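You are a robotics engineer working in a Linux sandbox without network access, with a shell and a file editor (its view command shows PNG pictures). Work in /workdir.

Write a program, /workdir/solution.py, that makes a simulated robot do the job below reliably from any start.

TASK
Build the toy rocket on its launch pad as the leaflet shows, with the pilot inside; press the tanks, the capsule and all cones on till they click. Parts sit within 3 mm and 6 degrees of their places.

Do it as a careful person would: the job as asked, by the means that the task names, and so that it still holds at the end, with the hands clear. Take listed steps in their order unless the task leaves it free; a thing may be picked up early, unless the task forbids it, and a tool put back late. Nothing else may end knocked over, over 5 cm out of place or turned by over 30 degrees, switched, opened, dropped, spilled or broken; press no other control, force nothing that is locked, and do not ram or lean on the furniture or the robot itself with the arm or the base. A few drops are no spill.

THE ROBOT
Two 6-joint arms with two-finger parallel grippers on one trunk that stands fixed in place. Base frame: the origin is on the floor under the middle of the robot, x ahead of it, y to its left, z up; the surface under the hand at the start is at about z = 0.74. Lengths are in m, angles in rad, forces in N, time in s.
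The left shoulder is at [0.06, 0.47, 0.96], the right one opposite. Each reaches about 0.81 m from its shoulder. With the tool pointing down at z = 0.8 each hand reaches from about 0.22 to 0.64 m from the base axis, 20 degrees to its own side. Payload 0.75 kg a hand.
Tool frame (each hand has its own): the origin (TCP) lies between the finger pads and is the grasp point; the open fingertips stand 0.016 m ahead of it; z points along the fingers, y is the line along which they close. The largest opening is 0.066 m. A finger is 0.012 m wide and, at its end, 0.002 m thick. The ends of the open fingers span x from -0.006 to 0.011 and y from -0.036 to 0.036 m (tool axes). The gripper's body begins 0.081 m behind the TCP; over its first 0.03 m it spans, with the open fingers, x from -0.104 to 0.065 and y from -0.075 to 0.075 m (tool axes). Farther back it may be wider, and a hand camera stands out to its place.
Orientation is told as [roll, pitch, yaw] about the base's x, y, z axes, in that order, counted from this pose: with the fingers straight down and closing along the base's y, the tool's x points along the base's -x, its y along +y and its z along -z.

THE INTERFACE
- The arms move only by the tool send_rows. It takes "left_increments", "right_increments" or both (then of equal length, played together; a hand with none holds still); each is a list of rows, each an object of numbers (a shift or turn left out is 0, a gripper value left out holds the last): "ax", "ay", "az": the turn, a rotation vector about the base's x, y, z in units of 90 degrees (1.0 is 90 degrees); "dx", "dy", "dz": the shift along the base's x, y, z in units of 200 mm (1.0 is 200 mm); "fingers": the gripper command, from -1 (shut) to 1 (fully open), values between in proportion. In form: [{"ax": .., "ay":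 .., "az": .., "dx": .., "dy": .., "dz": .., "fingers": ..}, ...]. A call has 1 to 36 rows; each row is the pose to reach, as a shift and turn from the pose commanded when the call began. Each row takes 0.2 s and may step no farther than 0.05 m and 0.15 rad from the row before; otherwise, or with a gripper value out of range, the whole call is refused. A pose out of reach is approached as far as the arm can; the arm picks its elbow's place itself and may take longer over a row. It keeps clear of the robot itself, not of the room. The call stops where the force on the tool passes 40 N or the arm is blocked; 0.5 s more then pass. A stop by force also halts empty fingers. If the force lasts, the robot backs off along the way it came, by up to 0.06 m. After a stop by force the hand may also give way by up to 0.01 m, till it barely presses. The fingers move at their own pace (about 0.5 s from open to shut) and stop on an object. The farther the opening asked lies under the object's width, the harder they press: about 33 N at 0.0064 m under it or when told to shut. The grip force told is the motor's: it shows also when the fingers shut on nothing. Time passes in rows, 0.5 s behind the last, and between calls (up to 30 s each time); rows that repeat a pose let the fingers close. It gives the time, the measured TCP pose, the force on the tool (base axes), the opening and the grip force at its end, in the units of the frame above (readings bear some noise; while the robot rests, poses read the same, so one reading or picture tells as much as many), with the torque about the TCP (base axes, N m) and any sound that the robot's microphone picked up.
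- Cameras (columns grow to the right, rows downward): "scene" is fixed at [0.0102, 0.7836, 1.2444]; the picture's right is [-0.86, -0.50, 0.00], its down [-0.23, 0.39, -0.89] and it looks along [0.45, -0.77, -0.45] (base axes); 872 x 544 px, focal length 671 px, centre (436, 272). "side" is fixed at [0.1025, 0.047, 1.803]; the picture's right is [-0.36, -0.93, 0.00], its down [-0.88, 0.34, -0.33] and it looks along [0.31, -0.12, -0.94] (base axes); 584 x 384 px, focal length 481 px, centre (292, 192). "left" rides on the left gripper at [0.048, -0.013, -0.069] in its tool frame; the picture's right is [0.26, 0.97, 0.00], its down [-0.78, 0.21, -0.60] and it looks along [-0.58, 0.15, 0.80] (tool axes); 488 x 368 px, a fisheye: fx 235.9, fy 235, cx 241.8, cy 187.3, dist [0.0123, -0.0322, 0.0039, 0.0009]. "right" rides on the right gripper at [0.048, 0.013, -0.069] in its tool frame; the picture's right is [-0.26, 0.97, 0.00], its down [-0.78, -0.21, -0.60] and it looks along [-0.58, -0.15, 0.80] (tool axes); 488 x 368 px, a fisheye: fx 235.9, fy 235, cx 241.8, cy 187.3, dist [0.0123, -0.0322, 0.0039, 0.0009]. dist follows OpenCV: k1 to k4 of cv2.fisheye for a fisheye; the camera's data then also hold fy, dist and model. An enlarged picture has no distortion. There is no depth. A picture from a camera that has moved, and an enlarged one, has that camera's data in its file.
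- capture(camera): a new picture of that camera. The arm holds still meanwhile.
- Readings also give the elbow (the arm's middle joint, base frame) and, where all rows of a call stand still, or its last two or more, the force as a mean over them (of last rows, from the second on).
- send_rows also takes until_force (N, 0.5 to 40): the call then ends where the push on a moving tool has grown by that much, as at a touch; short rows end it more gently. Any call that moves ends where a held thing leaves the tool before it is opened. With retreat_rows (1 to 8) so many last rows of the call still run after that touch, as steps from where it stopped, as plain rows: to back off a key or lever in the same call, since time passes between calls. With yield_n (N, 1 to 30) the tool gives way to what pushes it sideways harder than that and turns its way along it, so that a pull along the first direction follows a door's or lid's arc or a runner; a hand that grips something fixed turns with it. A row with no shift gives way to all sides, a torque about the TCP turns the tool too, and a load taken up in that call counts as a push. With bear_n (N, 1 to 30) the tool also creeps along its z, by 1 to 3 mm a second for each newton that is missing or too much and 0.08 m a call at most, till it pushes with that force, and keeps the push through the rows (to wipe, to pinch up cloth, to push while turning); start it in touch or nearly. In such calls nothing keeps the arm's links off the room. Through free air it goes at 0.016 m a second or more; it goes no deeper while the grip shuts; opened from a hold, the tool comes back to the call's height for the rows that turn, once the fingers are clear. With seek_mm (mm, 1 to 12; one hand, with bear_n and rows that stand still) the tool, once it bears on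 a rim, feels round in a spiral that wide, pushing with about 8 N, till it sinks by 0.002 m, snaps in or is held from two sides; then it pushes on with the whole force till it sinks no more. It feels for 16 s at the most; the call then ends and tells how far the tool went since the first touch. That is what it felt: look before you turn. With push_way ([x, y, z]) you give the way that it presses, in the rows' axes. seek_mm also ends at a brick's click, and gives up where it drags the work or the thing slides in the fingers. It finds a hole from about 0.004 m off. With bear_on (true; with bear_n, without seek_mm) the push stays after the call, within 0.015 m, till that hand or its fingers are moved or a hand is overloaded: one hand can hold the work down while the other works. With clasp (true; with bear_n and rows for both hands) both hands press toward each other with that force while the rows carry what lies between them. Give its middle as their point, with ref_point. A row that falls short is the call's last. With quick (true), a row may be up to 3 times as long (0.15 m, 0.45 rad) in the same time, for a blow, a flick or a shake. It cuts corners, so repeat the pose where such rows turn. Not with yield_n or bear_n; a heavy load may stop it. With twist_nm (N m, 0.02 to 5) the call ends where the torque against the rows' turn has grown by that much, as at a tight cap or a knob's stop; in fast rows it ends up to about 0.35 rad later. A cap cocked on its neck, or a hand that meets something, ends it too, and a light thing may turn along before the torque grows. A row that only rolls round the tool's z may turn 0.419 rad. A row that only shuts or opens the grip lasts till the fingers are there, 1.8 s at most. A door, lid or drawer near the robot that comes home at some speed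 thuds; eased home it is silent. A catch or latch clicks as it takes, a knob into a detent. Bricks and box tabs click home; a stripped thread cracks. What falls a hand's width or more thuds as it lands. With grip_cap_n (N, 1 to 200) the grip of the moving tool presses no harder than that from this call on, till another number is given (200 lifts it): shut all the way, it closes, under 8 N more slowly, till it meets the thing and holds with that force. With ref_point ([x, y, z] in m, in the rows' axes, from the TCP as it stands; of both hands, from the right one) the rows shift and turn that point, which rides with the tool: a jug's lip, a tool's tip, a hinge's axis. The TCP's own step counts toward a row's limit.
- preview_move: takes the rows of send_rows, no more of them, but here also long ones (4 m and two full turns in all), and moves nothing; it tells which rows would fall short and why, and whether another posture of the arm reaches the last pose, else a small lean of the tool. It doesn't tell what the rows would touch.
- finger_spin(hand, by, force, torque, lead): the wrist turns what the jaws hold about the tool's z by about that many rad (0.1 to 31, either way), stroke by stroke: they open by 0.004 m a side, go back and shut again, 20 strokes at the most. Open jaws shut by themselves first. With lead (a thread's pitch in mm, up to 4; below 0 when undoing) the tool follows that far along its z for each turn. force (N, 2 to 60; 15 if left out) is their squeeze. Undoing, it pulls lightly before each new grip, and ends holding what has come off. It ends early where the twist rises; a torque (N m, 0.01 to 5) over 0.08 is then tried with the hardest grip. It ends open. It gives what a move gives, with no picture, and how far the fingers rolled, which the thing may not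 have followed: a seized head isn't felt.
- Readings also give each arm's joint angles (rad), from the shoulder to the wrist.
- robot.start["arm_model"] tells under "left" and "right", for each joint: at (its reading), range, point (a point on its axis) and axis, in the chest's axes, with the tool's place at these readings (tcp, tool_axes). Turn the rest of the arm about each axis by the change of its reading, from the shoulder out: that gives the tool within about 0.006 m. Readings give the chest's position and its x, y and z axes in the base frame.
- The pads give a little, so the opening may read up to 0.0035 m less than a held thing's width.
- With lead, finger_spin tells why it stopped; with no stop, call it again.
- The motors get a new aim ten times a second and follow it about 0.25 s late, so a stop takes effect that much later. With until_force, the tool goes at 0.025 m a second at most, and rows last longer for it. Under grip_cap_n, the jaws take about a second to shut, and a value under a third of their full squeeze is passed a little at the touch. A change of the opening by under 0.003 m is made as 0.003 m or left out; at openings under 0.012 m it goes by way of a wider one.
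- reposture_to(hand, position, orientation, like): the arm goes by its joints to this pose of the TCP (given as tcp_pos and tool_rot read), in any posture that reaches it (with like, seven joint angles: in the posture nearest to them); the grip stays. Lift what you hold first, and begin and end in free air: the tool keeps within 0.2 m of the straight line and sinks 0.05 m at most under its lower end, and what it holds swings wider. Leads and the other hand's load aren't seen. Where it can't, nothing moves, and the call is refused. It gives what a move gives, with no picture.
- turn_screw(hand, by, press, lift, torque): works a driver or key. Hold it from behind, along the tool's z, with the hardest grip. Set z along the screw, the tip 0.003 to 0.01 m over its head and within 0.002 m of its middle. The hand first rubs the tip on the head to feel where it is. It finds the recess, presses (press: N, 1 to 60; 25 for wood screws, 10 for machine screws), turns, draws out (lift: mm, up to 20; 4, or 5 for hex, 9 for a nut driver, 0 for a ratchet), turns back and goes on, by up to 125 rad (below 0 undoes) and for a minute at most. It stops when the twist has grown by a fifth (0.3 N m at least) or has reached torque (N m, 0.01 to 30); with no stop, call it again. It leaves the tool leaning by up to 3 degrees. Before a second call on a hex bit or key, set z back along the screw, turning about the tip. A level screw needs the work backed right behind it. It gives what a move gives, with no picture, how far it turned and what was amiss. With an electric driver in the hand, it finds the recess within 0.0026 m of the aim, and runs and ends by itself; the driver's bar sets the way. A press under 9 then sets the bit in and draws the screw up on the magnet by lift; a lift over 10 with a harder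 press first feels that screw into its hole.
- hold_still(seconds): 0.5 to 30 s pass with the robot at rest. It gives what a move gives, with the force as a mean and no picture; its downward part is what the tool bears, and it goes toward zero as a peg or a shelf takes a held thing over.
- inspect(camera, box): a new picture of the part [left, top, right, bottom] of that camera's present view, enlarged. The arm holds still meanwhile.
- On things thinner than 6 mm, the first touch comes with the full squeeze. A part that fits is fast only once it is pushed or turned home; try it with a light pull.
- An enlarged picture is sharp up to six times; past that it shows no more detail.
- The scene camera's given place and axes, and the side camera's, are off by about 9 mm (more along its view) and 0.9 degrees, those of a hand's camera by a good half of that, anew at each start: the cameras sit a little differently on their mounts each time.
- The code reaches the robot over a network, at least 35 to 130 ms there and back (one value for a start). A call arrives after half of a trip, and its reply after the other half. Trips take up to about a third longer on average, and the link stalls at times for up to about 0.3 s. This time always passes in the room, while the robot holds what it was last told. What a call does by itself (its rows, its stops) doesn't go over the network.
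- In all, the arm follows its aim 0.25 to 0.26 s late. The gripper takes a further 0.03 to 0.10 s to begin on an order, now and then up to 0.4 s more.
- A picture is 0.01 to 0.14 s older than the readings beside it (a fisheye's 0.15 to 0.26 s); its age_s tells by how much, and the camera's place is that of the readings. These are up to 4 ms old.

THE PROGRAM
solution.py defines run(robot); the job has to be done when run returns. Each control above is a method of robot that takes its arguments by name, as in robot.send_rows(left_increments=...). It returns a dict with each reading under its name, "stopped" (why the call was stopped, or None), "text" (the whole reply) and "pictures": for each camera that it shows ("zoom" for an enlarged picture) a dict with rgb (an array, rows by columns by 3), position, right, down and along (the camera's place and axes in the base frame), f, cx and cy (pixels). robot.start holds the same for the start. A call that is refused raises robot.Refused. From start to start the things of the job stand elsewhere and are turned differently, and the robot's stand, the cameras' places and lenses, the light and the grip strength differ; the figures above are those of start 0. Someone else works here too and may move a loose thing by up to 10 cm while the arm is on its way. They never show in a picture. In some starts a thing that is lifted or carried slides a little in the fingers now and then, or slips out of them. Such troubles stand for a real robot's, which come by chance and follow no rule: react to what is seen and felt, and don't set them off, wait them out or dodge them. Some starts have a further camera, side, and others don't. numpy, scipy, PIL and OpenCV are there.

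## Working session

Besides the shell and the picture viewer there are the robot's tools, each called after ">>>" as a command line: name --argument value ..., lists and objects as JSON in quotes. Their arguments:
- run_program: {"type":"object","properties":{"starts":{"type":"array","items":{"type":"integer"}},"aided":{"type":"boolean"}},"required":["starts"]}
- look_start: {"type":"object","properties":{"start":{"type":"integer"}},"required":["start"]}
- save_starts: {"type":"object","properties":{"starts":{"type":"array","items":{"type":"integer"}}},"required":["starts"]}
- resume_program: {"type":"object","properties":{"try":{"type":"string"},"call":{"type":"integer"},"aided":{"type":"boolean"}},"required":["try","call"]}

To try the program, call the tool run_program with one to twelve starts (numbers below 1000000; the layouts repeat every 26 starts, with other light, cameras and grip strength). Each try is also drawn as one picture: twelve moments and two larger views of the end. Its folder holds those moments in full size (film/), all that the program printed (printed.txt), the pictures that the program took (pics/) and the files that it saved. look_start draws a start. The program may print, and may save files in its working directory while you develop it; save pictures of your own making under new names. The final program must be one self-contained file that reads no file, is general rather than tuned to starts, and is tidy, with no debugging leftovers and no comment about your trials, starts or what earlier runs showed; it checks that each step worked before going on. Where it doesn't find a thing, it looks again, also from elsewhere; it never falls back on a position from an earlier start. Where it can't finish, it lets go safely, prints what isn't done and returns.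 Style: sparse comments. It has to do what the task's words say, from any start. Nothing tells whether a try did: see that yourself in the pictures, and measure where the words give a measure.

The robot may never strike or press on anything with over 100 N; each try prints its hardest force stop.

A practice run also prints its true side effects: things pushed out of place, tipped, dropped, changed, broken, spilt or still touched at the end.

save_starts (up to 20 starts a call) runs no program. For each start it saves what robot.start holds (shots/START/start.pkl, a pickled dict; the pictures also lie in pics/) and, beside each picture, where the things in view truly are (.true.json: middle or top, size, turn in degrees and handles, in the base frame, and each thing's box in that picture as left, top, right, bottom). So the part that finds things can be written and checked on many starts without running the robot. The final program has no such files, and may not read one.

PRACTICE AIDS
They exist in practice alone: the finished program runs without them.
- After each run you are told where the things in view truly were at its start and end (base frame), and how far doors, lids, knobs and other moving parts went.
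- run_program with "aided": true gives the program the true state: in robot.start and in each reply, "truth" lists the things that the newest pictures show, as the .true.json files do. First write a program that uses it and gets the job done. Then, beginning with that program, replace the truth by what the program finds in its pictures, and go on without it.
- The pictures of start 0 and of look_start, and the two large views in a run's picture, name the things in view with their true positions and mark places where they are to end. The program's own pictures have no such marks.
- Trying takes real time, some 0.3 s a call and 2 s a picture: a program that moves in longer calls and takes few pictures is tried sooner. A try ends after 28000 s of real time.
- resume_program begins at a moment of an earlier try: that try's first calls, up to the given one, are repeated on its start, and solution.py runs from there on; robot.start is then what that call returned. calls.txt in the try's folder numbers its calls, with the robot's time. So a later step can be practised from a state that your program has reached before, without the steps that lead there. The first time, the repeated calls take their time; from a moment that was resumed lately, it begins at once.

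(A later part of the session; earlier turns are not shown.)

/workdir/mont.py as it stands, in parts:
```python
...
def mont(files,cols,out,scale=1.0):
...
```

```bash
cd /workdir; cat dev/main_drop.py | tail -80; cat dev/drop.json; cat dev/sum.sh; cat last.sh; cat ov.py; cat build.py
```

```text
import sys; sys.path.insert(0,'/workdir/dev')
from dbg import *
# dev harness: lets chosen parts fall once, to practise the recovery
CFG=json.load(open('/workdir/dev/drop.json'))
def run(robot):
    out=sys.stdout; sys.stdout=open('log.txt','w',buffering=1)
    job,fresh=begin(robot); end='ALL DONE'
    rng=np.random.default_rng(int(abs(robot.start['left_tcp_pos'][0])*1e4)+CFG['seed'])
    drops=[list(d) for d in CFG['drops'] if rng.random()<d[2]]
    print('drops',drops)
    _pick=Job.pick
    def pick(self,kind,seats):
        part=_pick(self,kind,seats); arm=part.arm
        d=next((d for d in drops if d[0]==kind.name),None)
        if d is None or part.awkward or lean(part.T)>.4: return part
        drops.remove(d)
        if d[1]=='here':
            arm.move(turned(arm.tool(),arm.tool()[:3,1]*rng.uniform(-.3,.3),FINGERTIP))
        else:
            room=cv2.erode(((self.free|(self.floor>TABLE))&(self.terrain().height<=TABLE+.007)).astype(np.uint8),disc({'booster':.08,'fin':.022}.get(kind.name,.05)))>0
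            spots=Survey.grid(TABLE)[room]; spot=spots[np.linalg.norm(spots[:,:2]-([rng.uniform(.35,.55),arm.sign*rng.uniform(.15,.4)] if kind.name!='fin' else part.T[:2,3]+rng.uniform(-.05,.05,2)),axis=1).argmin()]
            yaw=heading(spot-arm.chain.shoulder)+rng.uniform(-1.2,1.2)
            T=pointing(spot,0,yaw)@part.hold
            tilt=np.arcsin(T[:3,2]@level(yaw))
            G=max((pointing(spot,t,yaw) for t in (-.6,.9)),key=lambda G:lean(G@part.hold)) if kind.name!='fin' else pose(rot(level(yaw)*rng.choice([-.5,.5]))@pointing(spot,.3,yaw)[:3,:3],spot)
            G=shifted(G,(TABLE+.03-corners(part.shape,G@part.hold)[:,2].min())*UP)
            arm.move(*self.over(arm,G,part),G)
        arm.grip(OPEN); arm.rise(.05); print('DROPPED',d,part.T[:3,3],(arm.tool()@part.hold)[:3,3])
        raise Trouble('dropped on purpose')
    Job.pick=pick
    try:
        job.persist(job.explore)
        print(job.pad.T[:3,3],heading(job.pad.T[:3,0])/DEG)
        print([(p.kind.name,(p.T[:2,3]*1e3).round().astype(int).tolist()) for p in job.loose])
        save(job,'explored')
        job.persist(job.move_pad,job.station(),np.pi); print(job.pad.T[:3,3],heading(job.pad.T[:3,0])/DEG); save(job,'pad')
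        todo=[(KINDS[n],ss) for n,ss in STEPS for s in ss][:CFG['steps']]
        for kind,s in todo:
            job.persist(job.add,kind,s); save(job,kind.name)
        job.persist(job.leave)
    except Exception: end=traceback.format_exc(); print(end); end=end[-120:]
    flush(); sys.stdout=out
    print(len(job.built),'built;',sum(l.startswith('Trouble') for l in open('log.txt')),'troubles;',end)
_sh=Job.spare_hold
def sh(self,part):
    by=_sh(self,part)
    if by is not None: print('     HOLD',by.grip)
    return by
Job.spare_hold=sh
_bm=vis.best_meeting
def bm(giver,taker,part,place,terrain):
    G,T=_bm(giver,taker,part,place,terrain); S=inv(part.hold)
    print('     meeting',T[:3,3],round(lean(T)/DEG),'clash',clashes(part.by,S,part.kind,[G]),(giver.joints(T@S)/DEG).round(),(taker.joints(T@G)/DEG).round()); return G,T
vis.best_meeting=bm
{"seed":5,"steps":6,"drops":[["fin","flat",1],["fin","here",0.5],["fin","flat",0.6]]}
#!/bin/bash
for d in "$@"; do echo "## $d"; grep -E "^drops|DROPPED|spare|meeting|Trouble:|stopped|out of reach|fallen|^==" runs/$d/log.txt | awk '/^==/{last=$2" "$4; next} {if(last!="")print "  @"last; last=""; print}' | sed -E 's/array//g; s/\[\[.*//; s/ +/ /g' | cut -c1-${W:-170} | uniq | head -${N:-22}; done
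d=$(ls -d /workdir/runs/* | sort -V | tail -1); echo $d; date; cut -c1-${2:-220} $d/printed.txt | tail -${1:-60}
import sys,glob,os
from mont import mont
run,a,b=sys.argv[1],int(sys.argv[2]),int(sys.argv[3]); cols=int(sys.argv[4]) if len(sys.argv)>4 else 4
fs=[f for f in sorted(glob.glob(f'/workdir/runs/{run}/ov/*.jpg')) if a<=int(os.path.basename(f)[:4])<=b]
print(len(fs)); mont(fs,cols,'/workdir/v/'+(sys.argv[5] if len(sys.argv)>5 else 'a')+'.png',min(1,1500/cols/732))
import glob
head='''"""Builds the toy rocket on its launch pad.

The hand cameras find the parts by fitting their outlines, the pad serves to calibrate the arms, and each
part is lined up with its seat in pictures that show both before it is lowered and pressed home.
"""
'''
s=head+'\n\n\n'.join(open(f).read().strip('\n') for f in sorted(glob.glob('/workdir/src/*.py')))+'\n'
s=''.join(l for l in s.splitlines(True) if not l.rstrip().endswith('# dbg'))
open('/workdir/solution.py','w').write(s); compile(s,'solution.py','exec'); print(len(s.splitlines()),'lines')
```

```bash
cd /workdir; sed -n 288,406p src/h_job.py
```

```text
        arm.grip(0.0)
        print(f"     width {arm.width*1e3:.1f} of {by.width*1e3:.0f}")  # dbg
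        if abs(arm.width + 0.0015 - by.width) > min(0.005, by.width / 2):
            arm.grip(by.opening)
            raise Trouble(f"the fingers did not close on the {by.name}")
        hold = inv(taken) @ part.T
        part.hold = part.gripped = shifted(hold, [0, -apply(hold, by.grip)[1], 0])
        part.arm, part.by, part.taken, part.snaps = arm, by, taken, arm.snaps

    def let_go(self, arm, part):
        """Eases off, opens the fingers and draws them up."""
        arm.play([arm.q + 0.5 * arm.lag])
        arm.grip(min(OPEN, part.by.width + 0.014))
        part.hold = None
        arm.rise(part.by.over + 0.022)

    def hand_over(self, part, place):
        """Holds a part out to the other hand, which takes it in the way it goes on."""
        giver, taker, opening = self.use(part.arm), self.other(part.arm), part.by.opening
        part.T = giver.tool() @ part.hold
        self.sight(giver, part, 0.008)
        part.hold = inv(giver.tool()) @ part.T
        grasp, meeting = best_meeting(giver, taker, part, self.pad.T @ place, self.terrain())
        offer = meeting @ inv(part.hold)
        up, over = self.over(giver, offer, part)
        giver.move(shifted(up, max(over[2, 3] - up[2, 3], 0) * UP), over, offer)
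        part.T = giver.tool() @ part.hold
        taker.move(shifted(part.T @ grasp, (part.kind.over + 0.07) * UP))
        try:
            self.take(taker, part, part.kind, lambda: grasp)
        except Trouble:
            taker.rise(0.07)
            raise
        part.awkward = False
        giver.grip(opening)
        giver.move(raised(giver.tool(giver.aim), -0.07))

    # ---- the pad

    def station(self):
        """The bare spot where both arms can work best, with the pegs across the right arm's way."""
        room = self.free & (self.terrain(self.pad).height <= TABLE + 0.001)
        room = cv2.erode(room.astype(np.uint8), disc(0.084)) > 0
        room[Survey.index(self.pad.T[:3, 3])] = True
        spots = Survey.grid(TABLE)[room]
        spot = spots[np.linalg.norm(spots[:, :2] - STATION, axis=1).argmin()]
        return upright(spot, heading(self.arms["right"].chain.shoulder - spot) + np.pi / 2)

    def plan_move(self, way, turn):
        """The arm, hold, grasp and path that take the pad easiest and farthest by this way and turn."""
        pad, whole, terrain, options = self.pad, self.terrain(), self.terrain(self.pad), []
        kinds = [TAIL_ON_PAD] if self.built else [KINDS["pad"], ROUND_POST]
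        for arm, kind in itertools.product(self.arms.values(), kinds):
            points = hand_points(kind.opening)
            grasps = [kind.grasp(tilt * DEG, w) for tilt in range(10, 55, 8) for w in kind.ways]
            firsts = [effort(arm, pad.T @ grasp, 0.04, whole, points) + 6 * (kind is ROUND_POST) for grasp in grasps]
            for k in np.argsort(firsts)[:24]:
                for s, t in itertools.product((1, 0.5) if norm(way) > 0.04 else (1,), (1, 0.5, 0.25, 0)):
                    if t == 0 and norm(way) < 0.04:
                        continue
                    path = [shifted(pad.T, f * s * way) @ spun(f * t * turn) for f in np.arange(1, 7) / 6]
                    cost = max(effort(arm, T @ grasps[k], 0.04, terrain, points) for T in path[1::2])
                    left = 60 * (1 - s) * norm(way) + 3 * (1 - t) * abs(turn) + 3 * (s * t < 1)
                    options.append((firsts[k] + cost + left, arm, kind, grasps[k], path))
        print(f"     move {min(o[0] for o in options):.1f} {way.round(3)} {turn/DEG:.0f} {min(options, key=lambda o: o[0])[2].width:.3f}")  # dbg
        return min(options, key=lambda o: o[0])[1:]

    def move_pad(self, goal, period):
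        """Brings the pad to a pose, by as many grips of its post or of the tail as that takes."""
        pad = self.pad
        for _ in range(8):
            way = (goal[:3, 3] - pad.T[:3, 3]) * [1, 1, 0]
            turn = wrap(heading(goal[:3, 0]) - heading(pad.T[:3, 0]), period)
            if norm(way) < (0.03 if self.built else 0.02) and abs(turn) < 9 * DEG:
                return
            arm, by, grasp, path = self.plan_move(way, turn)
            self.take(self.use(arm), pad, by, lambda: grasp)
            lift = self.terrain(pad).highest(pad.T[:3, 3], path[-1][:3, 3], 0.075) - TABLE + 0.035
            lift = 0.006 if self.built else min(lift, 0.07)
            carried = [shifted(T, lift * UP) @ inv(pad.hold) for T in (pad.T, *path)]
            if not self.built:
                arm.rise(lift - 0.01)
            arm.move(*carried, shifted(carried[-1], -(lift + 0.004) * UP))
            pad.T = arm.tool() @ pad.hold
            pad.T = upright([*pad.T[:2, 3], path[-1][2, 3]], heading(pad.T[:3, 0]))
            self.let_go(arm, pad)
            self.sight(arm, pad, 0.02)
        raise Trouble("the launch pad does not get to its place")

    # ---- putting on

    def around(self, part, place):
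        """Points that span a part on its seat and what lies under it."""
        return apply(self.pad.T @ place, np.vstack([part.shape.corners, np.array(square(35, -25)) * MM]))

    def slide(self, view, part, held, behind, unsure):
        """The fit of a held part that allows for its having slid in the fingers, if that is clearly better."""
        loose, tool = part.doubt(0.006, 0.15), part.arm.tool()
        across = unit(np.cross(tool[:3, 1], UP))
        shifts = [(x * across - z * UP) * MM for x in (-5, 0, 5) for z in range(0, 17, 4)]
        slid = bettered(view, part.shape, part.T, held, shifts, loose, behind) if unsure else held
        slid = max(slid, locate(view, part.shape, slid.T, 0.008, loose, behind), key=lambda f: f.score)
        if slid.score < held.score + 0.03:
            return held
        part.gripped = inv(tool) @ slid.T
        return slid

    def compare(self, arm, part, place, unsure=False):
        """Fits the held part and the rocket in one picture; gives the part's pose in the frame of its seat."""
        rocket, pad = self.rocket(), self.pad
        part.T = arm.tool() @ part.hold
        view = arm.look(np.vstack([corners(part.shape, part.T), self.around(part, place)]), 15)
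        for first in (True, False):
            behind = [(rocket, pad.T)]
            held = fit(view, part.shape, arm.tool() @ part.gripped, part.doubt(0.002, 0.02), behind, (6, 3), part.T)
            if first:
                held = self.slide(view, part, held, behind, unsure)
            part.T = held.T
            before = [(part.shape, part.T)]
```

```bash
cd /workdir; cut -c1-200 runs/039_start0/log.txt | tail -90; ls runs/037_start117 runs/037_start117/film; ls runs/039_start0
```

```text
     sight fin 0.56 [-0.3  4.1  5.   1.5  0.1  0. ]
     sight fin 0.55 [-0.8  1.  -0.6  0.1  0.   0.2]
     sight fin 0.65 [ 1.3 -0.4  0.2  0.2  0.   0.1]
     miss [ 0.5  0.8 -3.3] True
     sight fin 0.58 [ 0.3 -1.3 -3.6 -0.2  0.2 -0.2]
     miss [-2.9  0.2 -3.6] True
     sight fin 0.55 [ 1.1 -1.5 -1.7 -0.1  0.2 -0.1]
     miss [-2.2 -1.8 -4.5] True
     sight fin 0.51 [ 0.2 -0.9 -2.6 -0.3  0.2 -0.2]
     miss [-3.9 -0.  -3.7] True
     sight fin 0.43 [ 0.3 -1.9 -5.8 -0.7  0.5  0.3]
     miss [-24.9  -0.3 -24.1] False
Trouble: the fingers do not get round the fin.
     sight fin 0.68 [ 1.  -0.3  2.   0.2 -0.1 -0. ]
     meeting [0.4    0.0648 0.8732] 17 clash [2.6471030587728706] [  73.   43.   89. -124.   50.   32.] [-34.  20. 103. -55.  47.  95.]
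     sight fin 0.66 [-8.2 -6.   0.3  0.1  0.4  0.5]
     sight fin 0.60 [ 0.3  0.3 -1.3  2.1  0.1 -0.2]
     sight fin 0.62 [ 0.8 -1.  -1.7 -0.   0.3 -0.2]
     miss [-2.   0.5 -3.4] True
     sight fin 0.63 [-1.2  0.5 -1.8  0.   0.1  0.3]
     miss [-4.6  3.3 -2.3] True
     sight fin 0.59 [-2.4  1.  -2.1 -0.2  0.2  0.2]
     miss [-3.7  4.3 -2.4] True
     sight fin 0.50 [ 1.5 -2.  -2.6 -0.3  0.1 -0.1]
     miss [-1.4 -0.7 -4.7] True
     sight fin 0.43 [-0.1 -2.6 -7.3 -0.6  0.6 -0.1]
     miss [-23.5  -1.1 -26.1] False
Trouble: the fingers do not get round the fin.
     sight fin 0.68 [-0.4 -1.3 -0.3  0.5 -0.5 -0.2]
     meeting [0.4    0.0648 0.8732] 17 clash [4.1196903781431295] [  73.   43.   88. -123.   49.   31.] [-34.  20. 103. -55.  47.  95.]
     sight fin 0.68 [-7.1 -6.4 -1.6  1.4  0.9  0.7]
     sight fin 0.61 [-0.   1.2  0.2  0.1 -0.  -0. ]
     sight fin 0.62 [ 0.7 -0.7 -1.6 -0.2  0.2 -0.1]
     miss [-3.5  0.7 -3.7] True
     sight fin 0.62 [-1.8  1.2 -1.9  0.2  0.3  0.2]
     miss [-5.1  3.  -2.8] True
     sight fin 0.53 [-0.8 -0.7 -3.2 -0.2  0.3 -0. ]
     miss [-4.1  1.6 -3.7] True
     sight fin 0.44 [-0.3  0.3 -1.7 -0.5  0.2  0.2]
     miss [-4.   1.6 -2.1] True
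     sight fin 0.41 [-0.4 -3.3 -7.5 -0.5  0.6 -0.3]
     miss [-25.1   0.8 -24.4] False
Trouble: the fingers do not get round the fin.
     sight fin 0.70 [-0.7 -0.6 -0.4  0.3 -0.3 -0.1]
     meeting [0.4    0.0728 0.8689] 11 clash [10.041796753933559] [  73.   45.   88. -127.   51.   40.] [-40.  22.  91. -22.  56.  63.]
     sight fin 0.64 [-6.  -4.  -1.   0.6  0.9  1.1]
     sight fin 0.60 [ 0.3  0.6  0.   0.4 -0.   0.1]
     sight fin 0.59 [-0.  -0.2 -0.9 -0.   0.1 -0.1]
     miss [-0.2  1.2 -1.8] True
     sight fin 0.55 [ 0.9 -2.4 -6.6 -0.5  0.5 -0.2]
     miss [-12.6   1.1 -28.7] False
Trouble: the fingers do not get round the fin.
     sight fin 0.69 [ 0.7  1.   0.2 -0.1 -0.1  0.3]
     meeting [0.4    0.0648 0.8732] 17 clash [3.5017336182731285] [  73.   43.   88. -122.   48.   31.] [-34.  20. 103. -55.  47.  95.]
     sight fin 0.68 [-6.9 -7.  -1.5  1.   1.2  0.6]
     sight fin 0.58 [ 0.   0.6  0.2  0.1 -0.  -0. ]
     sight fin 0.59 [ 0.4 -1.1 -3.2 -0.4  0.3 -0.2]
     miss [-4.8  0.7 -3.7] True
     sight fin 0.52 [-1.7  0.2 -3.  -0.1  0.1  0. ]
     miss [-5.8  3.1 -3.4] True
     sight fin 0.47 [ 0.1 -1.  -2.7 -0.3  0.4  0.1]
     miss [-4.1  0.5 -3.9] True
     sight fin 0.43 [ 0.7 -0.3 -1.1 -0.4  0.1  0.1]
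     miss [-1.2  0.2 -3.2] True
     sight fin 0.40 [ 0.  -3.4 -7.3 -0.6  0.6 -0.4]
     miss [-22.9  -0.2 -24.9] False
Trouble: the fingers do not get round the fin.
     sight fin 0.71 [-0.1 -0.6  0.1 -0.1  0.  -0.2]
     meeting [0.4    0.0728 0.8689] 11 clash [9.826170476565652] [  73.   45.   88. -127.   51.   40.] [-40.  22.  91. -22.  56.  63.]
     sight fin 0.67 [-6.6 -4.6 -1.4  0.8  1.   1.2]
     sight fin 0.57 [-0.2  0.6  0.7  0.3 -0.  -0. ]
     sight fin 0.59 [ 0.3 -0.5 -1.6 -0.   0.1 -0.1]
     miss [-0.5 -1.2 -2.8] True
     sight fin 0.59 [-1.9  0.6 -2.1  0.   0.1 -0.1]
     miss [-1.5  3.2 -2.2] True
     sight fin 0.57 [-1.   0.7  0.2 -0.2  0.1  0.1]
     miss [-0.9  2.8 -1.1] True
     sight fin 0.54 [ 0.1 -0.2 -1.3 -0.   0.1  0. ]
     miss [-0.7 -0.5 -2. ] True
     sight fin 0.44 [ 0.6  0.2 -0.9 -1.1  0.2  0.5]
     miss [-14.    0.4 -22.7] False
Trouble: the fingers do not get round the fin.
Traceback (most recent call last):
  File "solution.py", line 39, in run
    job.persist(job.add,kind,s); save(job,kind.name)
    ~~~~~~~~~~~^^^^^^^^^^^^^^^^
  File "/workdir/src/h_job.py", line 657, in persist
    raise Trouble(last)
vis.Trouble: the fingers do not get round the fin

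runs/037_start117:
calls.txt
film
film.png
pics
printed.txt
solution.py

runs/037_start117/film:
00_0s.png
01_28s.png
02_102s.png
03_136s.png
04_195s.png
05_243s.png
06_338s.png
07_420s.png
08_583s.png
09_721s.png
10_941s.png
11_1002s.png
calls.txt
ck_113.pkl
ck_188.pkl
ck_216.pkl
ck_276.pkl
ck_34.pkl
ck_56.pkl
ck_84.pkl
film
film.png
lag.txt
log.txt
ov
pics
printed.txt
solution.py
```

```bash
cd /workdir; cat mont.py; for s in 117 118 119 120 121 122 123 124 125 126 127 128; do ls runs/037_start$s/pics | tail -2; done | head -40
```

```text
import sys, cv2, numpy as np
def mont(files,cols,out,scale=1.0):
    ims=[cv2.imread(f) if isinstance(f,str) else f for f in files]
    ims=[cv2.resize(i,None,fx=scale,fy=scale,interpolation=cv2.INTER_AREA if scale<1 else cv2.INTER_CUBIC) for i in ims]
    h=max(i.shape[0] for i in ims); w=max(i.shape[1] for i in ims)
    rows=(len(ims)+cols-1)//cols
    M=np.zeros((rows*h,cols*w,3),np.uint8)
    for k,i in enumerate(ims):
        r,c=divmod(k,cols); M[r*h:r*h+i.shape[0],c*w:c*w+i.shape[1]]=i
    cv2.imwrite(out,M)
if __name__=='__main__':
    mont(sys.argv[4:],int(sys.argv[2]),sys.argv[1],float(sys.argv[3]))
647_zoom.json
647_zoom.png
641_zoom.json
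641_zoom.png
650_zoom.json
650_zoom.png
628_zoom.json
628_zoom.png
350_zoom.json
350_zoom.png
610_zoom.json
610_zoom.png
596_zoom.json
596_zoom.png
600_zoom.json
600_zoom.png
611_zoom.json
611_zoom.png
630_zoom.json
630_zoom.png
630_zoom.json
630_zoom.png
618_zoom.json
618_zoom.png
```

```bash
cd /workdir; python - <<'E'
import glob,cv2
from mont import mont
fs=[sorted(glob.glob(f'runs/037_start{s}/pics/*_zoom.png'))[-1] for s in range(117,129)]
ims=[cv2.imread(f) for f in fs]
ims=[cv2.resize(i,None,fx=380/max(i.shape[:2]),fy=380/max(i.shape[:2]),interpolation=cv2.INTER_AREA) for i in ims]
mont(ims,4,'v/a.png',1.0)
E
```

```text
(no output)
```

View /workdir/v/a.png

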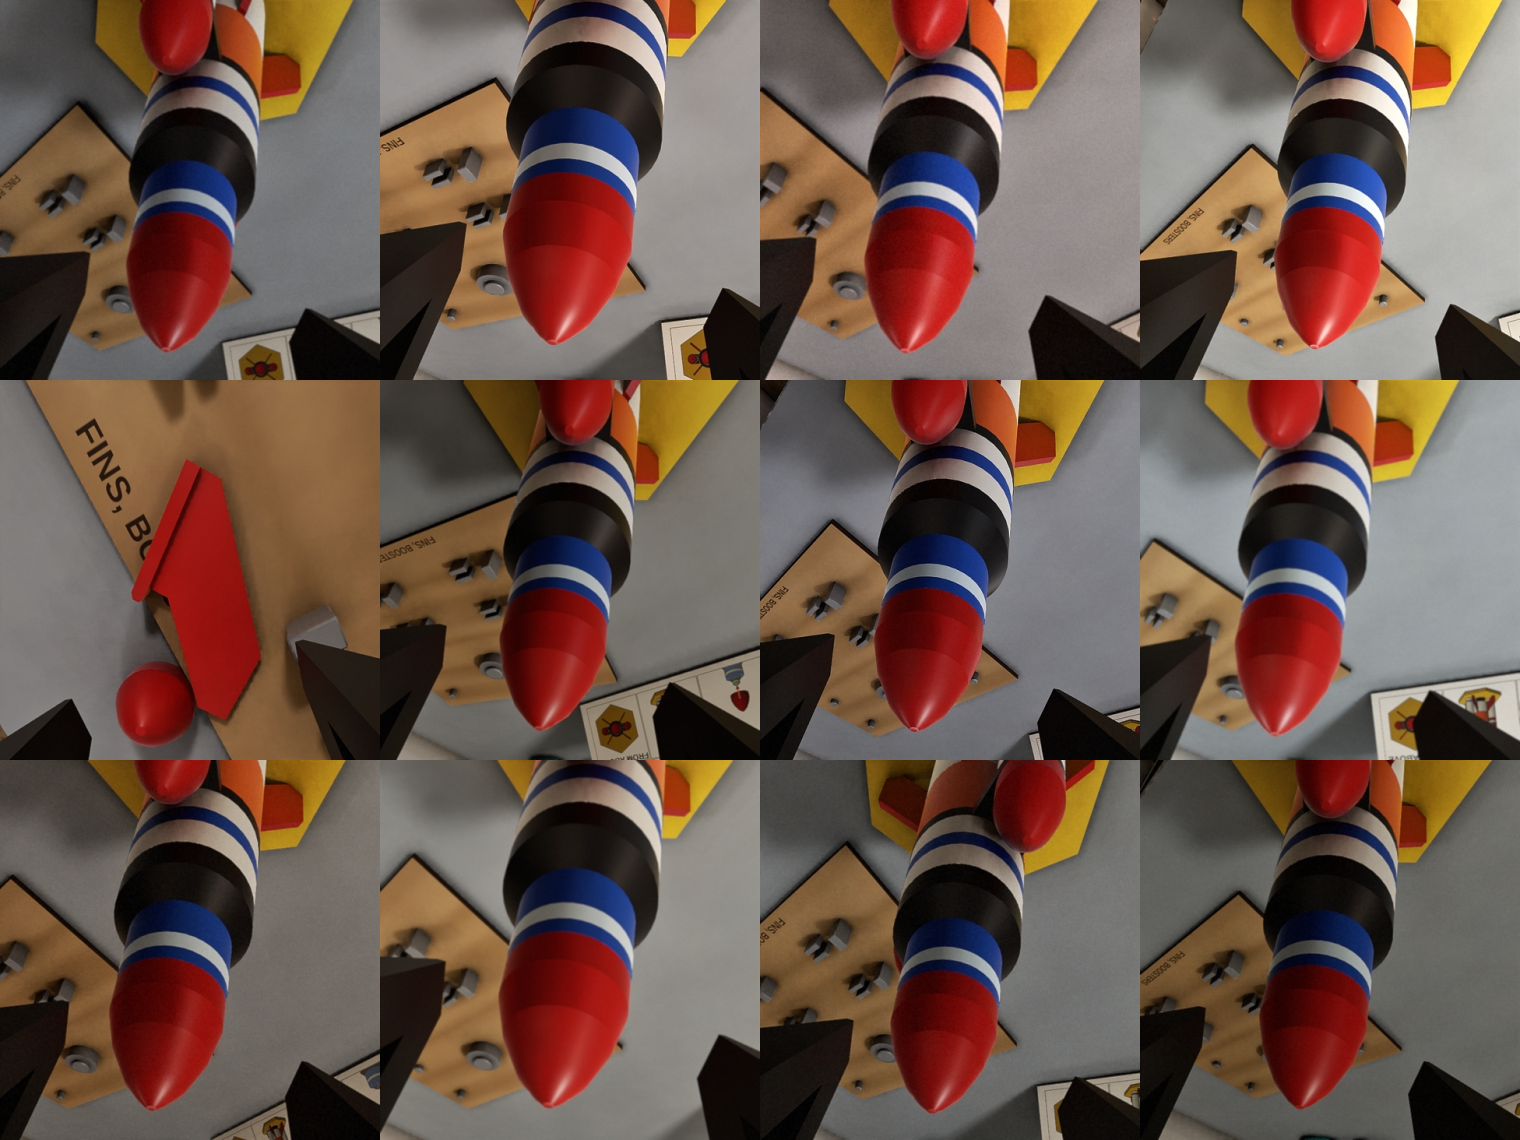

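```bash
cd /workdir; ls runs/039_start0/ov | tail -45 | tr '\n' ' '; cat dev/dbg.py | head -90; sed -n 1,82p src/c_models.py | grep -n -i -A6 "fin"
```

```text
0380.pkl 0383.jpg 0383.pkl 0389.jpg 0389.pkl 0393.jpg 0393.pkl 0395.jpg 0395.pkl 0397.jpg 0397.pkl 0400.jpg 0400.pkl 0405.jpg 0405.pkl 0409.jpg 0409.pkl 0411.jpg 0411.pkl 0413.jpg 0413.pkl 0415.jpg 0415.pkl 0417.jpg 0417.pkl 0419.jpg 0419.pkl 0422.jpg 0422.pkl 0428.jpg 0428.pkl 0432.jpg 0432.pkl 0434.jpg 0434.pkl 0436.jpg 0436.pkl 0438.jpg 0438.pkl 0440.jpg 0440.pkl 0442.jpg 0442.pkl 0445.jpg 0445.pkl """dev only: logging hooks and checkpoints"""
import vis
from vis import *
from wrap import Logged
import traceback,resource
ST={'robot':None,'k':0,'ov':True,'last':{}}
_fit=vis.fit
def fit_(view,shape,T,stiffness,others=(),reaches=(16,8,4,3),start=None):
    f=_fit(view,shape,T,stiffness,others,reaches,start); f.shape=shape; f.others=others
    L=view.__dict__.setdefault('fits',{}); key=id(shape)
    if key not in L or f.score>L[key].score-0.03 or len(reaches)==2: L[key]=f
    return f
vis.fit=fit_
_look=Arm.look
def flush():
    v=ST.pop('view',None)
    if v is None or not getattr(v,'fits',None) or not ST['ov']: return
    fs=list(v.fits.values()); v.fits={}
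    im=draw(v,[(f.shape,v.C@f.T) for f in fs],k=1.5,others=[(v.hand[0],v.C@v.hand[1])])
    cv2.putText(im,f"{v.n} "+' '.join(f'{f.score:.2f}' for f in fs),(5,20),0,0.7,(0,255,255),2)
    os.makedirs('ov',exist_ok=True); cv2.imwrite(f'ov/{v.n:04d}.jpg',im)
    pickle.dump((v.picture|{'rgb':None},v.pose,v.hand[1],v.width,v.arm.gain,[(next((k for k,s in SHAPES.items() if s is f.shape),'rocket'),f.T) for f in fs],[(k.name,T) for k,T in ST['job'].built]),open(f'ov/{v.n:04d}.pkl','wb'))
def look(self,*a,**k):
    flush(); v=_look(self,*a,**k); v.n=self.robot.n; ST['view']=v; return v
Arm.look=look
def save(job,tag):
    robot=ST['robot']; flush()
    keep=[(a.robot,a.lens.colours,a.lens.rgb) for a in job.arms.values()]
    for a in job.arms.values(): a.robot=a.lens.colours=a.lens.rgb=None
    class P(pickle.Pickler):
        def persistent_id(s,o):
            if isinstance(o,Kind): return ('K',o.name)
            if isinstance(o,Shape):
                for k,v in SHAPES.items():
                    if v is o: return ('S',k)
    P(open(f'ck_{robot.n}.pkl','wb')).dump(job)
    for a,k in zip(job.arms.values(),keep): a.robot,a.lens.colours,a.lens.rgb=k
    print(f'== {tag} call {robot.n} cpu {time.process_time():.0f} wall {time.time()-ST["t0"]:.0f} mem {resource.getrusage(0).ru_maxrss>>10}',flush=True)
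def load(f):
    class U(vis._U):
        def persistent_load(s,p): return (KINDS if p[0]=='K' else SHAPES)[p[1]]
    return U(open(f,'rb')).load()
def begin(robot):
    ST['t0']=time.time()
    if 'arm_model' in robot.start and robot.start['clock']==0:
        robot=Logged(robot); job=Job(robot); fresh=True
    else:
        fs=[f for f in glob.glob('/workdir/runs/*/ck_*.pkl') if os.path.getmtime(f)>time.time()-12*3600]
        want=open('/workdir/dev/resume.txt').read().split()
        f=f'/workdir/runs/{want[0]}/ck_{want[1]}.pkl'
        robot=Logged(robot,int(want[1])); job=load(f); fresh=False
        for a in job.arms.values(): a.robot=robot
    ST['robot']=robot; ST['job']=job
    return job,fresh
def reload_view(run,n):
    pic,P,tool,w,gain,fits,built=unpickle(f'/workdir/runs/{run}/ov/{n:04d}.pkl')
    if True:
        fs=sorted(glob.glob(f'/workdir/runs/{run}/pics/*.json'),key=lambda f:norm(np.array(json.load(open(f))['position'])-pic['position'])+abs(json.load(open(f))['f']-pic['f'])); f=[fs[0][:-4]+'png']
    pic['rgb']=cv2.imread(f[0])[...,::-1].copy(); v=View(pic,gain); v.pose=P; v.C=inv(P); v.hand=(fingers(w),tool); v.width=w
    rocket=Shape(Placed(SHAPES['pad'],np.eye(4)),*(Placed(SHAPES[k],T) for k,T in built))
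    return v,dict(fits),rocket

def pack(v): return (v.picture,v.arm.gain,v.pose,v.hand[1],v.width,v.arm.side)
def unpack(p):
    pic,g,P,tool,w,side=p; v=View(pic,g); v.pose=P; v.C=inv(P); v.hand=(fingers(w),tool); v.width=w; v.side=side; return v
_play=Arm.play
def play(self,qs,*a,**k):
    q0=self.q; a0=self.aim
    try: _play(self,qs,*a,**k)
    finally:
        with open('lag.txt','a') as f: print(self.robot.n,self.sign,*np.r_[q0,(qs[-3] if len(qs)>2 else a0),self.aim,self.q,self.force,self.width].round(5),file=f)
Arm.play=play
48:    "fin": Shape(Hull([(x, y, z) for x in (0, 4) for y in (-4.4, 4.4) for z in (24.5, 62)]
49-                      + [(x, y, 22) for x in (1.2, 2.8) for y in (-2.4, 2.4)], RED),
50-                 slab([(3.5, 27), (3.5, 62), (10, 62), (10, 27)], 2, RED),
51-                 slab([(9.99, 62), (43, 24), (43, 0), (33, 0), (9.99, 27)], 2, RED)),
52-    "fuel": Shape(Lathe([(0, 0, ORANGE), (26, 0, ORANGE), (26, 40, ORANGE), *stud(11, 40, 56, ORANGE)])),
53-    "booster": Shape(Lathe([(0, 0, WHITE), (13, 0, WHITE), (13, 10, BLACK), (13, 16, WHITE), (13, 84, RED),
54-                            (13, 96, WHITE), (13, 104, WHITE), *stud(6, 104, 119, WHITE)])),
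--
71:def fingers(width):
72:    """The two fingers in the tool's frame at this opening."""
73-    solids = []
74-    for side in (-1, 1):
75-        def solid(outline):
76-            return Hull([(x, side * (width / MM / 2 + y), z) for x, z in outline
77:                         for y in (-0.33 + 0.094 * (16 - z), min(0.18 + 0.428 * (16 - z), 25))], FINGER)
78-
79-        solids += [solid([(-2, 16), (8.8, 16), (20.6, -42), (23.5, -56), (-26.2, -56), (-21.5, -42)]),
80-                   solid([(20, -40), (27, -45), (27, -51), (8, -58)]),
81-                   solid([(-12.6, -56.5), (23.8, -56.5), (23.8, -81), (-12.6, -81)])]
82-    return Shape(*solids)
```

```bash
cd /workdir; python ov.py 039_start0 400 445 4
```

```text
17
```

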